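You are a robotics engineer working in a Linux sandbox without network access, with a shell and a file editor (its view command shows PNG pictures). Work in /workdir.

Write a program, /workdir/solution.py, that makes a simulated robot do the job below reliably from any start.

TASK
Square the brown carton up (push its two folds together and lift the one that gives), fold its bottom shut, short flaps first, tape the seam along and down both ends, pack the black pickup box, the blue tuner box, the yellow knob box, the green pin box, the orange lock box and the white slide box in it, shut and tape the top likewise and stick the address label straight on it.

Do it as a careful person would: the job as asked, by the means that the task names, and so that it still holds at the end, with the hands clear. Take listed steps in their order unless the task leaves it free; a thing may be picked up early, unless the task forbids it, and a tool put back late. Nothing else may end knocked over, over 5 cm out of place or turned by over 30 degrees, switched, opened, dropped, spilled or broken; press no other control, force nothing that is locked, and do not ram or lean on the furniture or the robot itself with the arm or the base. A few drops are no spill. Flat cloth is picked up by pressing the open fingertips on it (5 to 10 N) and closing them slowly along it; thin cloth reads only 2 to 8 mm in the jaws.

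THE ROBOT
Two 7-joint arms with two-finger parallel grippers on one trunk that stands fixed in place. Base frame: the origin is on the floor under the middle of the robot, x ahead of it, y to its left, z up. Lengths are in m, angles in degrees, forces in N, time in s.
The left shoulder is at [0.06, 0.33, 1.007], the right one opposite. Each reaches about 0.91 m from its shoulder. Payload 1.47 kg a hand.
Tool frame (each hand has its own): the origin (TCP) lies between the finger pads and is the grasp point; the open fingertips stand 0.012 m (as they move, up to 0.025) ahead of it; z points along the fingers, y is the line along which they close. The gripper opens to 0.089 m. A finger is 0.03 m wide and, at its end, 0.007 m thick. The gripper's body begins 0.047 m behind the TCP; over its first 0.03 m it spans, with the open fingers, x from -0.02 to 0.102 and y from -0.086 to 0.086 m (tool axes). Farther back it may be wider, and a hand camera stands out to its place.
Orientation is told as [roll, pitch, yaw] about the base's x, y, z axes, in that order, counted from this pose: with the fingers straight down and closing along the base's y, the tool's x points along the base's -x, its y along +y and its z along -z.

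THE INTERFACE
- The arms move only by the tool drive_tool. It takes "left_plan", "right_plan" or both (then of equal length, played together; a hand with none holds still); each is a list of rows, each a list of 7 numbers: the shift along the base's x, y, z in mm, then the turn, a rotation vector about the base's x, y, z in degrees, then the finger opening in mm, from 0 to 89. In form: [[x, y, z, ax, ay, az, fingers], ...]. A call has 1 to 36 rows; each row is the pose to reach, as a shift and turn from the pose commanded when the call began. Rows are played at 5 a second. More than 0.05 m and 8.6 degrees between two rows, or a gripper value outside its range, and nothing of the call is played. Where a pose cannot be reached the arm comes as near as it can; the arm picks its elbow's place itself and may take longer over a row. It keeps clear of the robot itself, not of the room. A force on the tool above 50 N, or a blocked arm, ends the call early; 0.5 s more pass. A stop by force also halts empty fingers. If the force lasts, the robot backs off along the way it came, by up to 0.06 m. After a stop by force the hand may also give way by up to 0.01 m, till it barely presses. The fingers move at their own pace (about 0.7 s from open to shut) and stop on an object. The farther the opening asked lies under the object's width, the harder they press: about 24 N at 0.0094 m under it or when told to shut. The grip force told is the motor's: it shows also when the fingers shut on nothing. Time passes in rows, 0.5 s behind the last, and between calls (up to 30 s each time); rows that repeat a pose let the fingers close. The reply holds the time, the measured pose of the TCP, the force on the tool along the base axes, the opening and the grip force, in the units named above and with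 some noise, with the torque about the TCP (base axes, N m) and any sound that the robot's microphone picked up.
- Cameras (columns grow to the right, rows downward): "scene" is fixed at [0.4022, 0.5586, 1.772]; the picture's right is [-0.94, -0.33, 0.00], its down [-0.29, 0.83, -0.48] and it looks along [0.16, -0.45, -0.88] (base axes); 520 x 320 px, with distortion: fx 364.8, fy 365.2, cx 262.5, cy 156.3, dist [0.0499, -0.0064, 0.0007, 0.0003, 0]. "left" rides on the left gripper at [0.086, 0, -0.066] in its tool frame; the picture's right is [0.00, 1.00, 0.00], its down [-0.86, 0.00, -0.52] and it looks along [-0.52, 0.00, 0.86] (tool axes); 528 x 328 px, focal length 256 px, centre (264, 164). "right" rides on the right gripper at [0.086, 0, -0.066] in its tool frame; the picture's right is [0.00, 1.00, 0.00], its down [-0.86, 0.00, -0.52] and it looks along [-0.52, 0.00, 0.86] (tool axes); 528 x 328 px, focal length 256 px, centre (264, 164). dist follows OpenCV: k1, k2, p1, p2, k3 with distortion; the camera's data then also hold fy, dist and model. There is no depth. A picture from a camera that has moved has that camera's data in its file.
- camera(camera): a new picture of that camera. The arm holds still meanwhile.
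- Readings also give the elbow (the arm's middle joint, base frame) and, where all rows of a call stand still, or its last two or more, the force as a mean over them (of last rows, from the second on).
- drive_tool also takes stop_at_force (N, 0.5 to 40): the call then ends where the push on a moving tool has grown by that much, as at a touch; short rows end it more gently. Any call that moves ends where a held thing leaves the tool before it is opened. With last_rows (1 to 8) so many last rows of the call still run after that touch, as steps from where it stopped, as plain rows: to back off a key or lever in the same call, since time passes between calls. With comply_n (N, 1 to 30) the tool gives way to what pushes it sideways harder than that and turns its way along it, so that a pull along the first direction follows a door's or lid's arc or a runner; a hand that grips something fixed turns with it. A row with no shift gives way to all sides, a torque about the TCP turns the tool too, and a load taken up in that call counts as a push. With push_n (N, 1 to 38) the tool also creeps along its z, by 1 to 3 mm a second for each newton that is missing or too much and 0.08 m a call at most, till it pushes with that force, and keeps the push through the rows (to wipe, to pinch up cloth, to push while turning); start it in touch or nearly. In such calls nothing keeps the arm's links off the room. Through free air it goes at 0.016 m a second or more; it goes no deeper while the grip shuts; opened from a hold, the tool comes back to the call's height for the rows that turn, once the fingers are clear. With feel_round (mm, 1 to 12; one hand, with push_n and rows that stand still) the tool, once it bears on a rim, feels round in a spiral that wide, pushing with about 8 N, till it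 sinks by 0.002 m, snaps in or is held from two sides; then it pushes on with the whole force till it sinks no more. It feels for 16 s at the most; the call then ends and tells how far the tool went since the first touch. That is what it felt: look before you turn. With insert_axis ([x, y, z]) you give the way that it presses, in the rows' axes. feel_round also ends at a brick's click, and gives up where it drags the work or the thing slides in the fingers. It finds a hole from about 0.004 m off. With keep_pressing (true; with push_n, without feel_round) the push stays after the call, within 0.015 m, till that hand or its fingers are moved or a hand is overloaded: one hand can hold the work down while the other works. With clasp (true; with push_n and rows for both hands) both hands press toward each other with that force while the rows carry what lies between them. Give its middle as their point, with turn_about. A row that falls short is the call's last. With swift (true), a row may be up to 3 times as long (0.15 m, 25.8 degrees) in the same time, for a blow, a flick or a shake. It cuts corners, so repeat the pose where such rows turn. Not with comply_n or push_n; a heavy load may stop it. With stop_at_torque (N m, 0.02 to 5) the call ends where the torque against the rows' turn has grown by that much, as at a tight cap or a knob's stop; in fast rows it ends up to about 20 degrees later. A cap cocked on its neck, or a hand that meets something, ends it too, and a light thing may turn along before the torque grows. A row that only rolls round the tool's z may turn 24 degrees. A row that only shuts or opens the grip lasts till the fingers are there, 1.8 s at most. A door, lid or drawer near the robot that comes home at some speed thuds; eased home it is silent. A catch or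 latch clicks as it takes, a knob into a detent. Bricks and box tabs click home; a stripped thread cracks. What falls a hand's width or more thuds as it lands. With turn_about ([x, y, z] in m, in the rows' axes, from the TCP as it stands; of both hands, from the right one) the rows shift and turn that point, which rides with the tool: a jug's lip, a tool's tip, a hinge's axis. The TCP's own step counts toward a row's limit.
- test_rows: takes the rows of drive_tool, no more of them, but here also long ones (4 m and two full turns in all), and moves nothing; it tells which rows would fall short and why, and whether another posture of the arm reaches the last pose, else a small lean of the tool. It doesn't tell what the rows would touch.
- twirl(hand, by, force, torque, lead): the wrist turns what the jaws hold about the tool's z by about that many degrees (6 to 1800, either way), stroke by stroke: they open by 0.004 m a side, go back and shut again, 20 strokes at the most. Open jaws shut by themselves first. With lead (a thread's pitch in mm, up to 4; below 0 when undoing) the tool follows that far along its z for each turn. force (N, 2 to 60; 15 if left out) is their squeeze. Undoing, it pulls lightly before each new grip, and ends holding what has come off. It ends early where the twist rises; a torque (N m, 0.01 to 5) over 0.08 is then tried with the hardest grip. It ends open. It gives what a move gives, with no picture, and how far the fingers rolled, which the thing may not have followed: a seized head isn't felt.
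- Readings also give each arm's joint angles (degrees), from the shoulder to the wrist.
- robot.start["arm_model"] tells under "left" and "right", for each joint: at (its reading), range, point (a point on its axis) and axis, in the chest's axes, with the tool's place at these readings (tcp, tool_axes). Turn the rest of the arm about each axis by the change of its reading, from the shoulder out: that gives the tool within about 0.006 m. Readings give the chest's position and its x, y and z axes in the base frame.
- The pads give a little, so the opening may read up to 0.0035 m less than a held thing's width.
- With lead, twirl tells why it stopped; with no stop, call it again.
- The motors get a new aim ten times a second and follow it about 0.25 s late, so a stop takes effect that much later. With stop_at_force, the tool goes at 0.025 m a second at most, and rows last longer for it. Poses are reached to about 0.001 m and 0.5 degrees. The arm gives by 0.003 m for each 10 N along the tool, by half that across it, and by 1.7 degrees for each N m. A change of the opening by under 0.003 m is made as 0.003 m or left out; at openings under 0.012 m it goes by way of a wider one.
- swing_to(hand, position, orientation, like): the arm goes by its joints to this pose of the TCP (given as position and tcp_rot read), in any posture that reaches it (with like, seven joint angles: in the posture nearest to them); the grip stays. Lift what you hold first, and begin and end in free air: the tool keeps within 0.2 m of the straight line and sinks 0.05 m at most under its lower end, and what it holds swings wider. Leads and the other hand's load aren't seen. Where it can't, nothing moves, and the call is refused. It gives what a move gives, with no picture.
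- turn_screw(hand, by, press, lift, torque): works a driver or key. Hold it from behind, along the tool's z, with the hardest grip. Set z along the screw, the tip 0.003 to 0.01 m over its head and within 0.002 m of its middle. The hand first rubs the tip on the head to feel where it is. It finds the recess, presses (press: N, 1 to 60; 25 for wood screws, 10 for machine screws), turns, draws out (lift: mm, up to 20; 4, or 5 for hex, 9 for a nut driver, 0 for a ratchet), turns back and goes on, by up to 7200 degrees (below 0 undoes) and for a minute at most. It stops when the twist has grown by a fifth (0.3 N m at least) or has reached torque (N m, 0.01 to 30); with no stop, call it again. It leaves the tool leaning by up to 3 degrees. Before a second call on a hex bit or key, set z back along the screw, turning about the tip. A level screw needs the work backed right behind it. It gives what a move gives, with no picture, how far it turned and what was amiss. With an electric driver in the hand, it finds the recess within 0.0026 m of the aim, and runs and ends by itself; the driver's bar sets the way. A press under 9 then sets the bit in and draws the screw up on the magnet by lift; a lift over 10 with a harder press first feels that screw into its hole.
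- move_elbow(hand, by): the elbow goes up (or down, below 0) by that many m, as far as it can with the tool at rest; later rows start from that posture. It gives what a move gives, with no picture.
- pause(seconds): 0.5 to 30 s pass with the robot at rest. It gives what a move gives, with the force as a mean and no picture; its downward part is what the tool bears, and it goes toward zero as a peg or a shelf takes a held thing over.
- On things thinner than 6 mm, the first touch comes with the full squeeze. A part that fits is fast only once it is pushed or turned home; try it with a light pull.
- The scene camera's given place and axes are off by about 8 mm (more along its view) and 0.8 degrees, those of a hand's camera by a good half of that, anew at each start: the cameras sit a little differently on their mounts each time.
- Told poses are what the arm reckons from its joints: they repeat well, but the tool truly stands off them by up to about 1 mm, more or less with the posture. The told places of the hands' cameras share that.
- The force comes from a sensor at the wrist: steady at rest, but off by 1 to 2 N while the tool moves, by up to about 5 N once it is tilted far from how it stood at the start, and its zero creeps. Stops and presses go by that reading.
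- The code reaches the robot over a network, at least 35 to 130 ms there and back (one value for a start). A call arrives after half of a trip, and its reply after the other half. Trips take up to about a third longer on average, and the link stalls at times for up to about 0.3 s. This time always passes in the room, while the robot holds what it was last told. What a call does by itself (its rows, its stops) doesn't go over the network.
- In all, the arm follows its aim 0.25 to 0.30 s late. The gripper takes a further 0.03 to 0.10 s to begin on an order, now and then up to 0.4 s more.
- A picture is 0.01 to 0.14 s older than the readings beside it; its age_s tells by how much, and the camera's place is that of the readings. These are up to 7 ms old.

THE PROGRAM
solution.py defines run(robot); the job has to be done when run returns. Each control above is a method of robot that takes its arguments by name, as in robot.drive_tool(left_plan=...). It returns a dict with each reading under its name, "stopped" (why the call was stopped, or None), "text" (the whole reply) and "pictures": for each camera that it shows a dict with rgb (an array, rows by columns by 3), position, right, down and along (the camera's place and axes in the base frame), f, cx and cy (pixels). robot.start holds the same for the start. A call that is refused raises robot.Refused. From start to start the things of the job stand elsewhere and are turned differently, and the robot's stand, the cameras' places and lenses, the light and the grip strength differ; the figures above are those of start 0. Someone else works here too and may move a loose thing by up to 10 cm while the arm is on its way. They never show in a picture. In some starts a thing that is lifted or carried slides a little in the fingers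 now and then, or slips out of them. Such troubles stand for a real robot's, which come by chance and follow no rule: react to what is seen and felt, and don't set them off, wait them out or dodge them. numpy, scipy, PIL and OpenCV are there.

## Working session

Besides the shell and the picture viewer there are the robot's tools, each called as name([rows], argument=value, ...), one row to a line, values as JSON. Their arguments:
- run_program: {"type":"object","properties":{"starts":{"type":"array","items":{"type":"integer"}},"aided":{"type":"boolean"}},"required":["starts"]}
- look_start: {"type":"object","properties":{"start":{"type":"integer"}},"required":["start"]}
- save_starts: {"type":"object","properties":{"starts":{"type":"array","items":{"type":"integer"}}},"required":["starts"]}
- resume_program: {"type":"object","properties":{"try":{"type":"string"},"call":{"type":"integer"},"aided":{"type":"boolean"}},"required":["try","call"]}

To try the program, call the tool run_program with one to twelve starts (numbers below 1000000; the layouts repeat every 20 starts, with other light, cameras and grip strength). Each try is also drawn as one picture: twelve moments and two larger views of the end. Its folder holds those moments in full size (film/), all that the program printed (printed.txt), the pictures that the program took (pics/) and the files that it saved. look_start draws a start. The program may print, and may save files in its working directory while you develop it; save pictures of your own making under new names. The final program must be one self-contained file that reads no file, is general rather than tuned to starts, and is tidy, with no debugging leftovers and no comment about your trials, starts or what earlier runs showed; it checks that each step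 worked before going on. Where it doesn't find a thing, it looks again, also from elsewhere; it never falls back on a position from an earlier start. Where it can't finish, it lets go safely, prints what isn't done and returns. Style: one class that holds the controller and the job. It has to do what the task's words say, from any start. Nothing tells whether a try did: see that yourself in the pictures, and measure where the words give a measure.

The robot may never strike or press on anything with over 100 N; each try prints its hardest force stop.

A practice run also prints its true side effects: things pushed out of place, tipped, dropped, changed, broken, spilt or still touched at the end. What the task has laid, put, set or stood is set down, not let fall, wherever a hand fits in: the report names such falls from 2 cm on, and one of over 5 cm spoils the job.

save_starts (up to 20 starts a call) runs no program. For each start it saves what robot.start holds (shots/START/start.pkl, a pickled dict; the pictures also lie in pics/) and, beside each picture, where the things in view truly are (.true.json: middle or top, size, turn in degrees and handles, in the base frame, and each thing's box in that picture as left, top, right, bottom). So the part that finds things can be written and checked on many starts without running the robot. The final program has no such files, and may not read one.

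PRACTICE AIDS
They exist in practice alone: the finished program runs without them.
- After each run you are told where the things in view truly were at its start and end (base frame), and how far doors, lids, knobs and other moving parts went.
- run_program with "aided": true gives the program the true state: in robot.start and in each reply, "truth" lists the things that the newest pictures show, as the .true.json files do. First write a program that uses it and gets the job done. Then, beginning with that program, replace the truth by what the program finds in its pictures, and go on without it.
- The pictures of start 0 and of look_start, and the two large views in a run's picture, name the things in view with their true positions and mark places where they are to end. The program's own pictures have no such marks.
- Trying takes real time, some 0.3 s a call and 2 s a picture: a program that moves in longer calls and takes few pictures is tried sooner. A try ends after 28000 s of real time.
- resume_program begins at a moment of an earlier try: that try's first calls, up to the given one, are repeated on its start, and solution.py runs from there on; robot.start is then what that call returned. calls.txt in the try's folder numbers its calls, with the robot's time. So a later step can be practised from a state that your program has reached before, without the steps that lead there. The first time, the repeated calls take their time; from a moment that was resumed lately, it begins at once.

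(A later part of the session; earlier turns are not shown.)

```bash
cd /workdir && ls -la && wc -l *.py && cat core.py
```

```text
total 148
drwxr-xr-x  8 agent agent  4096 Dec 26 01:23 .
drwxr-xr-x 22 root  root   4096 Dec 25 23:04 ..
drwxr-xr-x  2 agent agent  4096 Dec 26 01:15 __pycache__
-rw-r--r--  1 agent agent  3821 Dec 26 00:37 aik.py
-rw-r--r--  1 agent agent  8080 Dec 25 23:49 base.py
-rw-r--r--  1 agent agent 21951 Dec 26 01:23 core.py
-rw-r--r--  1 agent agent  2707 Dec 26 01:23 dev.py
-rw-r--r--  1 agent agent  2931 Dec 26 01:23 dry.py
-rw-r--r--  1 agent agent   968 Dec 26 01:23 drypack.py
-rw-r--r--  1 agent agent  1678 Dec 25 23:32 exp_square.py
-rw-r--r--  1 agent agent  1484 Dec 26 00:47 fake.py
-rw-r--r--  1 agent agent  2165 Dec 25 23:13 geo.py
-rw-r--r--  1 agent agent 25979 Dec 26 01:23 job.py
-rw-r--r--  1 agent agent  3154 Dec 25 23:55 kin.py
-rw-r--r--  1 agent agent   742 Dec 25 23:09 mont.py
drwxr-xr-x  2 agent agent  4096 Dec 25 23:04 pics
drwxr-xr-x 51 agent agent  4096 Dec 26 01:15 runs
drwxr-xr-x 22 agent agent  4096 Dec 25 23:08 shots
-rw-r--r--  1 agent agent  1025 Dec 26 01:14 solution.py
drwxr-xr-x  3 agent agent  4096 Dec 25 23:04 start0
-rw-r--r--  1 agent agent  2265 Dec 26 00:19 steps.py
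-rw-r--r--  1 agent agent   563 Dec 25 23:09 tr.py
drwxr-xr-x  2 agent agent  4096 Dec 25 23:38 v
   48 aik.py
  205 base.py
  477 core.py
   40 dev.py
   47 dry.py
   18 drypack.py
   38 exp_square.py
   25 fake.py
   41 geo.py
  438 job.py
   59 kin.py
   15 mont.py
   16 solution.py
   45 steps.py
   14 tr.py
 1526 total
import functools
import math
import re

import cv2
import numpy as np
from scipy.spatial.transform import Rotation

X, Y, Z = np.eye(3)
HANDS = ('left', 'right')
SIDE = {'left': -1, 'right': 1}
TABLE = 0.85

# ---------------------------------------------------------------- geometry

def vec(*parts):
    return np.array(parts, float)


def unit(v):
    return v / np.linalg.norm(v, axis=-1, keepdims=True)


def sind(angle):
    return np.sin(np.radians(angle))


def cosd(angle):
    return np.cos(np.radians(angle))


def level(heading):
    """Level unit vector of that heading."""
    return vec(cosd(heading), sind(heading), 0)


def heading_of(v):
    return math.degrees(math.atan2(v[1], v[0]))


def wrap(angle, period=360):
    return (angle + period / 2) % period - period / 2


def at_height(point, z):
    return vec(point[0], point[1], z)


def turn(axis, angle):
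    return Rotation.from_rotvec(unit(axis) * math.radians(angle)).as_matrix()


def turn_between(a, b):
    """Rotation vector, in degrees, that takes the axes a to the axes b."""
    return np.degrees(Rotation.from_matrix(b @ a.T).as_rotvec())


def frame(z, x):
    """Tool axes with the fingers along z and the camera as far toward x as that allows."""
    z = unit(z)
    x = unit(x - (x @ z) * z)
    return np.column_stack([x, np.cross(z, x), z])


DOWN = frame(-Z, -X)

# A pose is (TCP, tool axes, opening in mm).

def shifted(pose, by):
    return pose[0] + by, pose[1], pose[2]


def opened(pose, opening):
    return pose[0], pose[1], opening


def backed(pose, by):
    return shifted(pose, -by * pose[1][:, 2])


def carried(pose, pivot, rotation, to):
    """The pose after what it holds has turned about pivot, and pivot has gone to another place."""
    return to + rotation @ (pose[0] - pivot), rotation @ pose[1], pose[2]


def between(a, b, share):
    rotation = Rotation.from_rotvec(np.radians(turn_between(a[1], b[1])) * share).as_matrix()
    return a[0] + (b[0] - a[0]) * share, rotation @ a[1], a[2] + (b[2] - a[2]) * share


def subdivide(paths, step, angle):
    """Equally long lists of poses, filled in so that no hand goes or turns more than that at once."""
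    rows = {hand: [] for hand in paths}
    for k in range(len(next(iter(paths.values()))) - 1):
        count = max(math.ceil(max(np.linalg.norm(p[k + 1][0] - p[k][0]) / step,
                                  np.linalg.norm(turn_between(p[k][1], p[k + 1][1])) / angle, 1) - 1e-6)
                    for p in paths.values())
        for hand, p in paths.items():
            rows[hand] += [between(p[k], p[k + 1], i / count) for i in range(1, count + 1)]
    return rows


def tip_lead(opening):
    """How far the fingertips stand ahead of the TCP."""
    return math.sqrt(0.055 ** 2 - (opening / 2000 - 0.009) ** 2) - 0.030


def view_pose(target, distance, azimuth, elevation, roll=0):
    """The pose from which a hand's camera looks down on the target, and sees it clear of the shut fingers."""
    along = cosd(elevation) * level(azimuth) - sind(elevation) * Z
    right = turn(along, roll) @ level(azimuth - 90)
    axes = turn(right, -8) @ np.column_stack([right, np.cross(along, right), along]) @ CAMERA_AXES.T
    return target - distance * along - axes @ CAMERA_AT, axes, 0


def touching(axes, point, normal, opening=0):
    """Pose whose fingertips, centred over the point, just touch the plane there."""
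    n = axes.T @ normal
    rim = 0.015 * abs(n[0]) + (0.007 + opening / 2000) * abs(n[1])
    return point + normal * rim - axes[:, 2] * tip_lead(opening), axes, opening


# ---------------------------------------------------------------- the arms

SHOULDER = {'left': vec(0.06, 0.33, 1.007), 'right': vec(0.06, -0.33, 1.007)}
UPPER_ARM, FOREARM, WRIST_TO_TCP = vec(0.0525, 0, 0.293), vec(-0.0775, 0, 0.3425), vec(-0.076, 0, 0.247)
JOINT_LOW, JOINT_HIGH = vec(-175, -116, -175, -3, -175, -95, -175), vec(175, 118, 175, 181, 175, 178, 175)
FLANGE = np.diag([-1.0, -1.0, 1.0])
CAMERA_AT = vec(0.086, 0, -0.066)
CAMERA_AXES = np.array([[0, 1, 0], [-0.8563, 0, -0.5165], [-0.5165, 0, 0.8563]]).T

# Balls (x, y, z, radius) that fill the links and the gripper, each in its own axes.
LINK_BALLS = {
    2: [(0, 0, 0, .07), (0, 0, .08, .055), (0, 0, .15, .052), (.02, 0, .22, .052)],
    3: [(0, .04, 0, .056), (0, -.04, 0, .056), (-.05, 0, .07, .055), (-.0775, 0, .14, .048),
        (-.0775, 0, .21, .046), (-.0775, 0, .28, .046)],
    5: [(0, .03, 0, .05), (0, -.03, 0, .05), (-.076, 0, 0, .046), (-.076, 0, .05, .045), (-.076, 0, .1, .042)],
}
BODY_BALLS = [(0, 0, -.115, .04), (0, .026, -.075, .028), (0, -.026, -.075, .028), (-.035, 0, -.1, .023),
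              (-.047, 0, -.085, .012),
              (.092, 0, -.083, .024), (.075, 0, -.115, .014), (.055, 0, -.14, .014)]


def spin(axis, angles):
    """Rotation matrices about the base's y (1) or z (2), one for each angle in radians."""
    i, j = ((2, 0), (0, 1))[axis - 1]
    m = np.zeros(np.shape(angles) + (3, 3))
    m[..., axis, axis] = 1
    m[..., i, i] = m[..., j, j] = np.cos(angles)
    m[..., j, i] = np.sin(angles)
    m[..., i, j] = -m[..., j, i]
    return m


def joint_signs(hand):
    return np.array([SIDE[hand], 1] * 3 + [SIDE[hand]])


def chain(hand, q):
    """For postures q (n x 7): each joint's place and the axes of the link after it, the TCP and the tool's axes."""
    angles = np.radians(q * joint_signs(hand))
    axes, links = np.eye(3), []
    for k in range(7):
        axes = axes @ spin(2 - k % 2, angles[:, k])
        links.append(axes)
    shoulder = np.tile(SHOULDER[hand], (len(q), 1))
    elbow = shoulder + links[2] @ UPPER_ARM
    wrist = elbow + links[3] @ FOREARM
    tcp = wrist + links[5] @ WRIST_TO_TCP
    return [shoulder] * 3 + [elbow, wrist, wrist, tcp], links, tcp, links[6] @ FLANGE


def postures(hand, pose, step=6):
    """All postures that reach the pose, in steps of the last joint."""
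    last = np.radians(np.arange(-168, 169, step)).repeat(2)
    branch = np.tile([1, -1], len(last) // 2)
    hand_axes = pose[1] @ FLANGE @ spin(2, -last)
    to_wrist = pose[0] - hand_axes @ WRIST_TO_TCP - SHOULDER[hand]
    upper, fore = np.linalg.norm(UPPER_ARM), np.linalg.norm(FOREARM)
    bend = ((to_wrist ** 2).sum(1) - upper ** 2 - fore ** 2) / (2 * upper * fore)
    elbow = math.atan2(*UPPER_ARM[::2]) - math.atan2(*FOREARM[::2]) + np.arccos(np.clip(bend, -1, 1))
    line, fore_axis = unit(UPPER_ARM + spin(1, elbow) @ FOREARM), spin(1, elbow)[:, :, 2]
    aim, pitch_axis = unit(to_wrist), hand_axes[:, :, 1]
    across = aim - (aim * pitch_axis).sum(1, keepdims=True) * pitch_axis
    share = (line * fore_axis).sum(1) / np.linalg.norm(across, axis=1)
    forearm = (share[:, None] * unit(across)
               + (branch * np.sqrt(np.clip(1 - share ** 2, 0, 1)))[:, None] * np.cross(pitch_axis, unit(across)))

    def triad(a, b):
        c = unit(np.cross(a, b) + 1e-12)
        return np.stack([a, c, np.cross(a, c)], -1)

    arm = triad(aim, forearm) @ triad(line, fore_axis).transpose(0, 2, 1)
    rest = (arm @ spin(1, elbow)).transpose(0, 2, 1) @ hand_axes
    q = np.degrees(np.stack([np.arctan2(arm[:, 1, 2], arm[:, 0, 2]), np.arccos(np.clip(arm[:, 2, 2], -1, 1)),
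                             np.arctan2(arm[:, 2, 1], -arm[:, 2, 0]), elbow, np.arctan2(-rest[:, 0, 1], rest[:, 1, 1]),
                             np.arctan2(-rest[:, 2, 0], rest[:, 2, 2]), last], 1))[(abs(bend) < 1) & (abs(share) < 1)]
    q = np.vstack([q, wrap(q * [1, -1, 1, 1, 1, 1, 1] + [180, 0, 180, 0, 0, 0, 0])]) * joint_signs(hand)
    return q[(joint_room(q) > 5) & (abs(q[:, [0, 2]]).max(1) < 135)]


def joint_room(q):
    return np.minimum(q - JOINT_LOW, JOINT_HIGH - q).min(-1)


def follow(hand, q, poses):
    """The postures (poses x n x 7) that the robot's least-motion rule runs through, and how far each run falls short."""
    run, short = [q], np.zeros(len(q))
    for target, axes, _ in poses:
        for _ in range(3):
            places, links, tcp, tool = chain(hand, q)
            pivots = np.stack([links[k][:, :, 2 - k % 2] for k in range(7)], 1) * joint_signs(hand)[:, None]
            jacobian = np.concatenate([np.cross(pivots, tcp[:, None] - np.stack(places, 1)), 0.2 * pivots], 2)
            error = np.hstack([target - tcp, 0.1 * np.cross(tool, axes, axis=-2).sum(2)])
            gram = jacobian.transpose(0, 2, 1) @ jacobian + 2e-5 * np.eye(6)
            change = np.degrees(jacobian @ np.linalg.solve(gram, error[:, :, None]))[:, :, 0]
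            q = q + np.clip(change, -25, 25)
        short = np.maximum(short, np.linalg.norm(error, axis=1))
        run.append(q)
    return np.array(run), short


def balls(hand, q, opening, load=()):
    """Balls (n x m x 4) that fill the arm, the gripper, what it holds and, as the last two, the fingertips."""
    places, links, tcp, tool = chain(hand, q)
    half, tip = opening / 2000, tip_lead(opening)
    fingers = [(0, side * (half + out), tip - back, radius)
               for out, back, radius in ((.025, .06, .022), (.006, .033, .015), (.001, .011, .011)) for side in (1, -1)]
    parts = [(places[k], links[k], LINK_BALLS[k]) for k in LINK_BALLS] + [(tcp, tool, BODY_BALLS + list(load) + fingers)]
    centres = [origin[:, None] + np.array(part)[:, :3] @ axes.transpose(0, 2, 1) for origin, axes, part in parts]
    radii = np.array([ball[3] for _, _, part in parts for ball in part])
    return np.concatenate([np.concatenate(centres, 1), np.broadcast_to(radii[:, None], (len(q), len(radii), 1))], 2)


def ball_gap(a, b):
    apart = np.linalg.norm(a[..., :, None, :3] - b[..., None, :, :3], axis=-1)
    return (apart - a[..., :, None, 3] - b[..., None, :, 3]).min((-1, -2))


def block_gap(some_balls, block):
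    """Least room between the balls and a block, given as centre, heading and half sizes."""
    centre, heading, half = block
    out = abs((some_balls[..., :3] - centre) @ turn(Z, heading)) - half
    distance = np.linalg.norm(np.maximum(out, 0), axis=-1) + np.minimum(out.max(-1), 0)
    return (distance - some_balls[..., 3]).min(-1)


def shortfall(room, wanted):
    """Cost that is 0 with the wanted room, 1 with half of it and 4 with none."""
    return 4 * np.clip(1 - room / wanted, 0, None) ** 2


def strain(hand, q):
    """How awkward the postures are: near a joint's end, stretched out, or with the elbow in or down."""
    places = chain(hand, q)[0]
    aim, elbow = unit(places[4] - places[0]), places[3] - places[0]
    up = unit(Z - aim * aim[:, 2:])
    swivel = np.degrees(np.arctan2((elbow * np.cross(aim, up)).sum(1) * SIDE[hand], (elbow * up).sum(1)))
    return (2 * shortfall(joint_room(q) - 3, 24) + 2 * shortfall(q[:, 3] - 25, 24) + shortfall(165 - q[:, 3], 16)
            + ((swivel - 25) / 70) ** 2 + (q[:, 4] / 200) ** 2)


class Core:
    """Motion layer."""

    def __init__(self, robot):
        self.robot = robot
        self.reply = robot.start if 'left_position' in robot.start else robot.pause(seconds=0.5)
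        self.aim = {hand: self.measured(hand) for hand in HANDS}
        self.load = {hand: () for hand in HANDS}
        self.random = np.random.default_rng(0)
        self.blocks = {}

    # ------------------------------------------------------------ readings

    def measured(self, hand):
        axes = Rotation.from_euler('xyz', self.reply[hand + '_tcp_rot'], degrees=True).as_matrix() @ DOWN
        return vec(*self.reply[hand + '_position']), axes, min(89.0, self.width(hand))

    def width(self, hand):
        return 1000 * self.reply[hand + '_grip_width']

    def force(self, hand):
        return vec(*self.reply[hand + '_ft_force'])

    def joints(self, hand):
        return vec(*self.reply[hand + '_joint angles'])

    def resync(self, hand):
        self.aim[hand] = opened(self.measured(hand), self.aim[hand][2])

    # ------------------------------------------------------------ straight moves

    def play(self, paths, step=0.04, angle=8.0, rest=0, loose=False, **options):
        """Drives the hands through their poses together.

        Tells whether it ended early: by a stop that was asked for or, if loose, at the end of an arm's reach."""
        rows = subdivide({hand: [self.aim[hand]] + list(p) for hand, p in paths.items()}, step, angle)
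        rows = {hand: r + r[-1:] * rest for hand, r in rows.items()}
        while len(next(iter(rows.values()))):
            self.reply = self.robot.drive_tool(**options, **{
                hand + '_plan': [[*map(float, (p - self.aim[hand][0]) * 1000),
                                  *map(float, turn_between(self.aim[hand][1], axes)), float(opening)]
                                 for p, axes, opening in r[:36]] for hand, r in rows.items()})
            why, text = self.reply['stopped'], self.reply['text']
            short = re.search(r'row (\d+): [^)]*short by ([\d.]+) m and ([\d.]+)', text)
            done = int(re.search(r'stopped in row (\d+)', text).group(1)) if why else int(short.group(1)) if short else 36
            for hand, r in rows.items():
                self.aim[hand] = r[:done][-1]
            if why or short:
                for hand in rows:
                    self.resync(hand)
                if why and 'left the tool' in why:
                    rows = subdivide({hand: [self.aim[hand]] + r[done - 1:] for hand, r in rows.items()}, step, angle)
                    continue
                if (why and 'as much as was asked' in why) or (short and loose):
                    return True
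                raise RuntimeError(f'a move ended early ({why or short.group(0)})')
            rows = {hand: r[36:] for hand, r in rows.items()}
        return False

    def go(self, hand, *poses, **options):
        return self.play({hand: poses}, **options)

    def shift(self, hand, by, **options):
        return self.go(hand, shifted(self.aim[hand], by), **options)

    def grip(self, hand, opening):
        self.aim[hand] = opened(self.aim[hand], opening)
        self.go(hand, self.aim[hand], rest=4)

    def wait(self, seconds):
        self.reply = self.robot.pause(seconds=seconds)

    # ------------------------------------------------------------ planning

    def body(self, hand, q=None, opening=None):
        q = self.joints(hand)[None] if q is None else q
        return balls(hand, q, self.aim[hand][2] if opening is None else opening, self.load[hand])

    def room(self, shapes, touched=()):
        """Room that an arm's balls (poses x ... x 4) have to the shoulders and to the things on the table.

        touched tells for some things from which pose on they do not count."""
        columns = np.array([(*(SHOULDER[hand] - Z * down), 0.055) for hand in HANDS for down in (0, 0.1, 0.2)])
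        room = np.minimum(ball_gap(shapes[..., 10:, :], columns) - 0.02, (shapes[..., 8:-2, 2] - shapes[..., 8:-2, 3]).min(-1) - TABLE)
        for name, block in self.blocks.items():
            count = 2 * touched[name] if name in touched else len(room)
            room[:count] = np.minimum(room[:count], block_gap(shapes[:count, ..., 4:, :], block))
        return room

    def rate(self, hand, path, touched, start=None):
        """The best few ways in which the arm can play the path, each as cost, first posture and balls on the way."""
        poses = [path[0]] + [between(a, b, share) for a, b in zip(path, path[1:]) for share in (0.5, 1)]
        q = postures(hand, poses[0]) if start is None else start[None]
        if not len(q):
            return []
        q = q[np.argsort(strain(hand, q))[:50 if len(path) < 8 else 120:2]]
        run, short = follow(hand, q, poses[1:])
        shapes = np.array([self.body(hand, r, pose[2]) for r, pose in zip(run, poses)])
        cost = (strain(hand, run.reshape(-1, 7)).reshape(run.shape[:2]).max(0) + 2000 * np.clip(short - 0.001, 0, None)
                + 2 * shortfall(self.room(shapes, touched).min(0), 0.012)
                + abs(q - self.joints(hand)).max(1) / 600 + abs(q - self.home(hand))[:, :3].max(1) / 300)
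        return [(cost[k], q[k], shapes[:, k]) for k in np.argsort(cost)[:6:2]]

    def choose(self, path, options, **touched):
        """Cost, option and first posture for each hand in options, such that path(hand, option) suits the arms best.

        Earlier options are preferred. A hand without options stays where it is."""
        found = {}
        for hand in HANDS:
            found[hand] = [] if hand in options else [(0, None, None, self.body(hand))]
            for rank, option in enumerate(options.get(hand, ())):
                found[hand] += [(cost + 0.1 * rank, option, q, shapes)
                                for cost, q, shapes in self.rate(hand, path(hand, option), touched)]
            found[hand] = sorted(found[hand], key=lambda way: way[0])[:14]
        best = 1e6, None, None
        for left in found['left']:
            for right in found['right']:
                if left[0] + right[0] < best[0]:
                    gap = ball_gap(left[3], right[3]).min()
                    cost = left[0] + right[0] + 2 * shortfall(gap, 0.03) + 0.2 * shortfall(gap, 0.08)
                    if cost < best[0]:
                        ways = {'left': left, 'right': right}
                        best = cost, {hand: ways[hand][1] for hand in options}, {hand: ways[hand][2] for hand in options}
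                        self.note = f'L {left[0]:.1f} R {right[0]:.1f} gap {1000 * gap:.0f}'
        return best

    def enter(self, path, options, **touched):
        """Chooses among the options and brings the hands to the first poses of their paths."""
        cost, chosen, starts = self.choose(path, options, **touched)
        if cost > 40:
            raise RuntimeError('the arms cannot reach the work')
        self.travel(starts)
        self.play({hand: path(hand, option)[:1] for hand, option in chosen.items()}, rest=3)
        return chosen

    @staticmethod
    @functools.cache
    def home(hand):
        pose = vec(0.3, -0.5 * SIDE[hand], 1.2), turn(Z, -160 * SIDE[hand]) @ DOWN, 0
        q = postures(hand, pose)
        return q[strain(hand, q).argmin()]

    def raised(self, hand, q, by):
        """The posture nearest to q with the tool moved up and toward the shoulder."""
        _, _, tcp, tool = chain(hand, q[None])
        shift = by * (Z + 0.4 * unit(at_height(SHOULDER[hand] - tcp[0], 0)))
        return follow(hand, q[None], [(tcp[0] + shift * k / 4, tool[0], 0) for k in range(1, 5)])[0][-1, 0]

    def route(self, hand, a, b, other, detour):
        """The postures of a way from a to b past the other arm's balls, and how much room it lacks."""
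        up_a, up_b, home = self.raised(hand, a, 0.12), self.raised(hand, b, 0.12), self.home(hand)
        ways = [] if detour else [[a, b], [a, up_a, b], [a, up_b, b], [a, up_a, up_b, b], [a, up_a, home, up_b, b]]
        for _ in range(60):
            via = (up_a + up_b) / 2 + self.random.normal(0, 25, 7)
            ways.append([a, up_a, via, up_b, b] if len(ways) % 2 else [a, (a + up_a) / 2, via, b])
        best = None
        for stops in ways:
            legs = [np.linspace(p, q, 4 * math.ceil(abs(q - p).max() / 36 + 1e-6) + 1)[1:] for p, q in zip(stops, stops[1:])]
            way = np.vstack([a] + legs)
            shapes = self.body(hand, way)
            things = self.room(shapes)
            lack = float(joint_room(way[1:]).min() < 3)
            from_ends = np.linalg.norm(shapes[:, -1, :3] - shapes[[0, -1], None, -1, :3], axis=-1)
            for room, wanted in ((things, 0.03), (ball_gap(shapes, other), 0.05)):
                needed = np.minimum((room[[0, -1], None] - 0.003 + 0.15 * from_ends).min(0), wanted)
                lack += max(0, (needed - room).max())
            if best is None or lack < best[1] - 0.002:
                best = way[4::4], lack
            if lack < 0.002:
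                break
        return best

    def ways_to(self, goals, detour):
        """The arms' ways to the postures, one arm after the other."""
        hands, best = list(goals), None
        moves = [[(hand, goals[hand]) for hand in order] for order in (hands, hands[::-1])[:len(hands)]]
        for steps in moves + [[(order[-1][0], self.home(order[-1][0]))] + order for order in moves]:
            now, ways = {hand: self.joints(hand) for hand in HANDS}, []
            for hand, goal in steps:
                other = HANDS[hand == 'left']
                if abs(goal - now[hand]).max() > 1:
                    ways.append((hand, *self.route(hand, now[hand], goal, self.body(other, now[other][None]), detour)))
                now[hand] = goal
            lack = sum(way[2] for way in ways)
            if best is None or lack < best[0] - 0.002:
                best = lack, ways
            if lack < 0.004:
                break
        if best[0] > 0.004:
            print(f'   travel lacks {1000 * best[0]:.0f} mm')
        return [(hand, q) for hand, way, _ in best[1] for q in way]

    def travel(self, goals):
        """Takes the arms through free air to the postures."""
        for attempt in range(5):
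            try:
                for hand, q in self.ways_to(goals, attempt > 0):
                    self.swing(hand, q)
                return
            except self.robot.Refused:
                print('   refused', hand, q.round())
        raise RuntimeError('the arms found no way to the work')

    def swing(self, hand, q):
        _, _, tcp, tool = chain(hand, q[None])
        angles = Rotation.from_matrix(tool[0] @ DOWN).as_euler('xyz', degrees=True)
        self.reply = self.robot.swing_to(hand=hand, position=tcp[0].tolist(), orientation=angles.tolist(), like=q.tolist())
        self.resync(hand)
        if self.reply['stopped']:
            raise RuntimeError(f"a swing ended early ({self.reply['stopped']})")
        if abs(self.joints(hand) - q).max() > 8:
            print('   posture asked', q.round(), 'got', self.joints(hand).round())

    def park(self, *hands):
        self.travel({hand: self.home(hand) for hand in hands})
```

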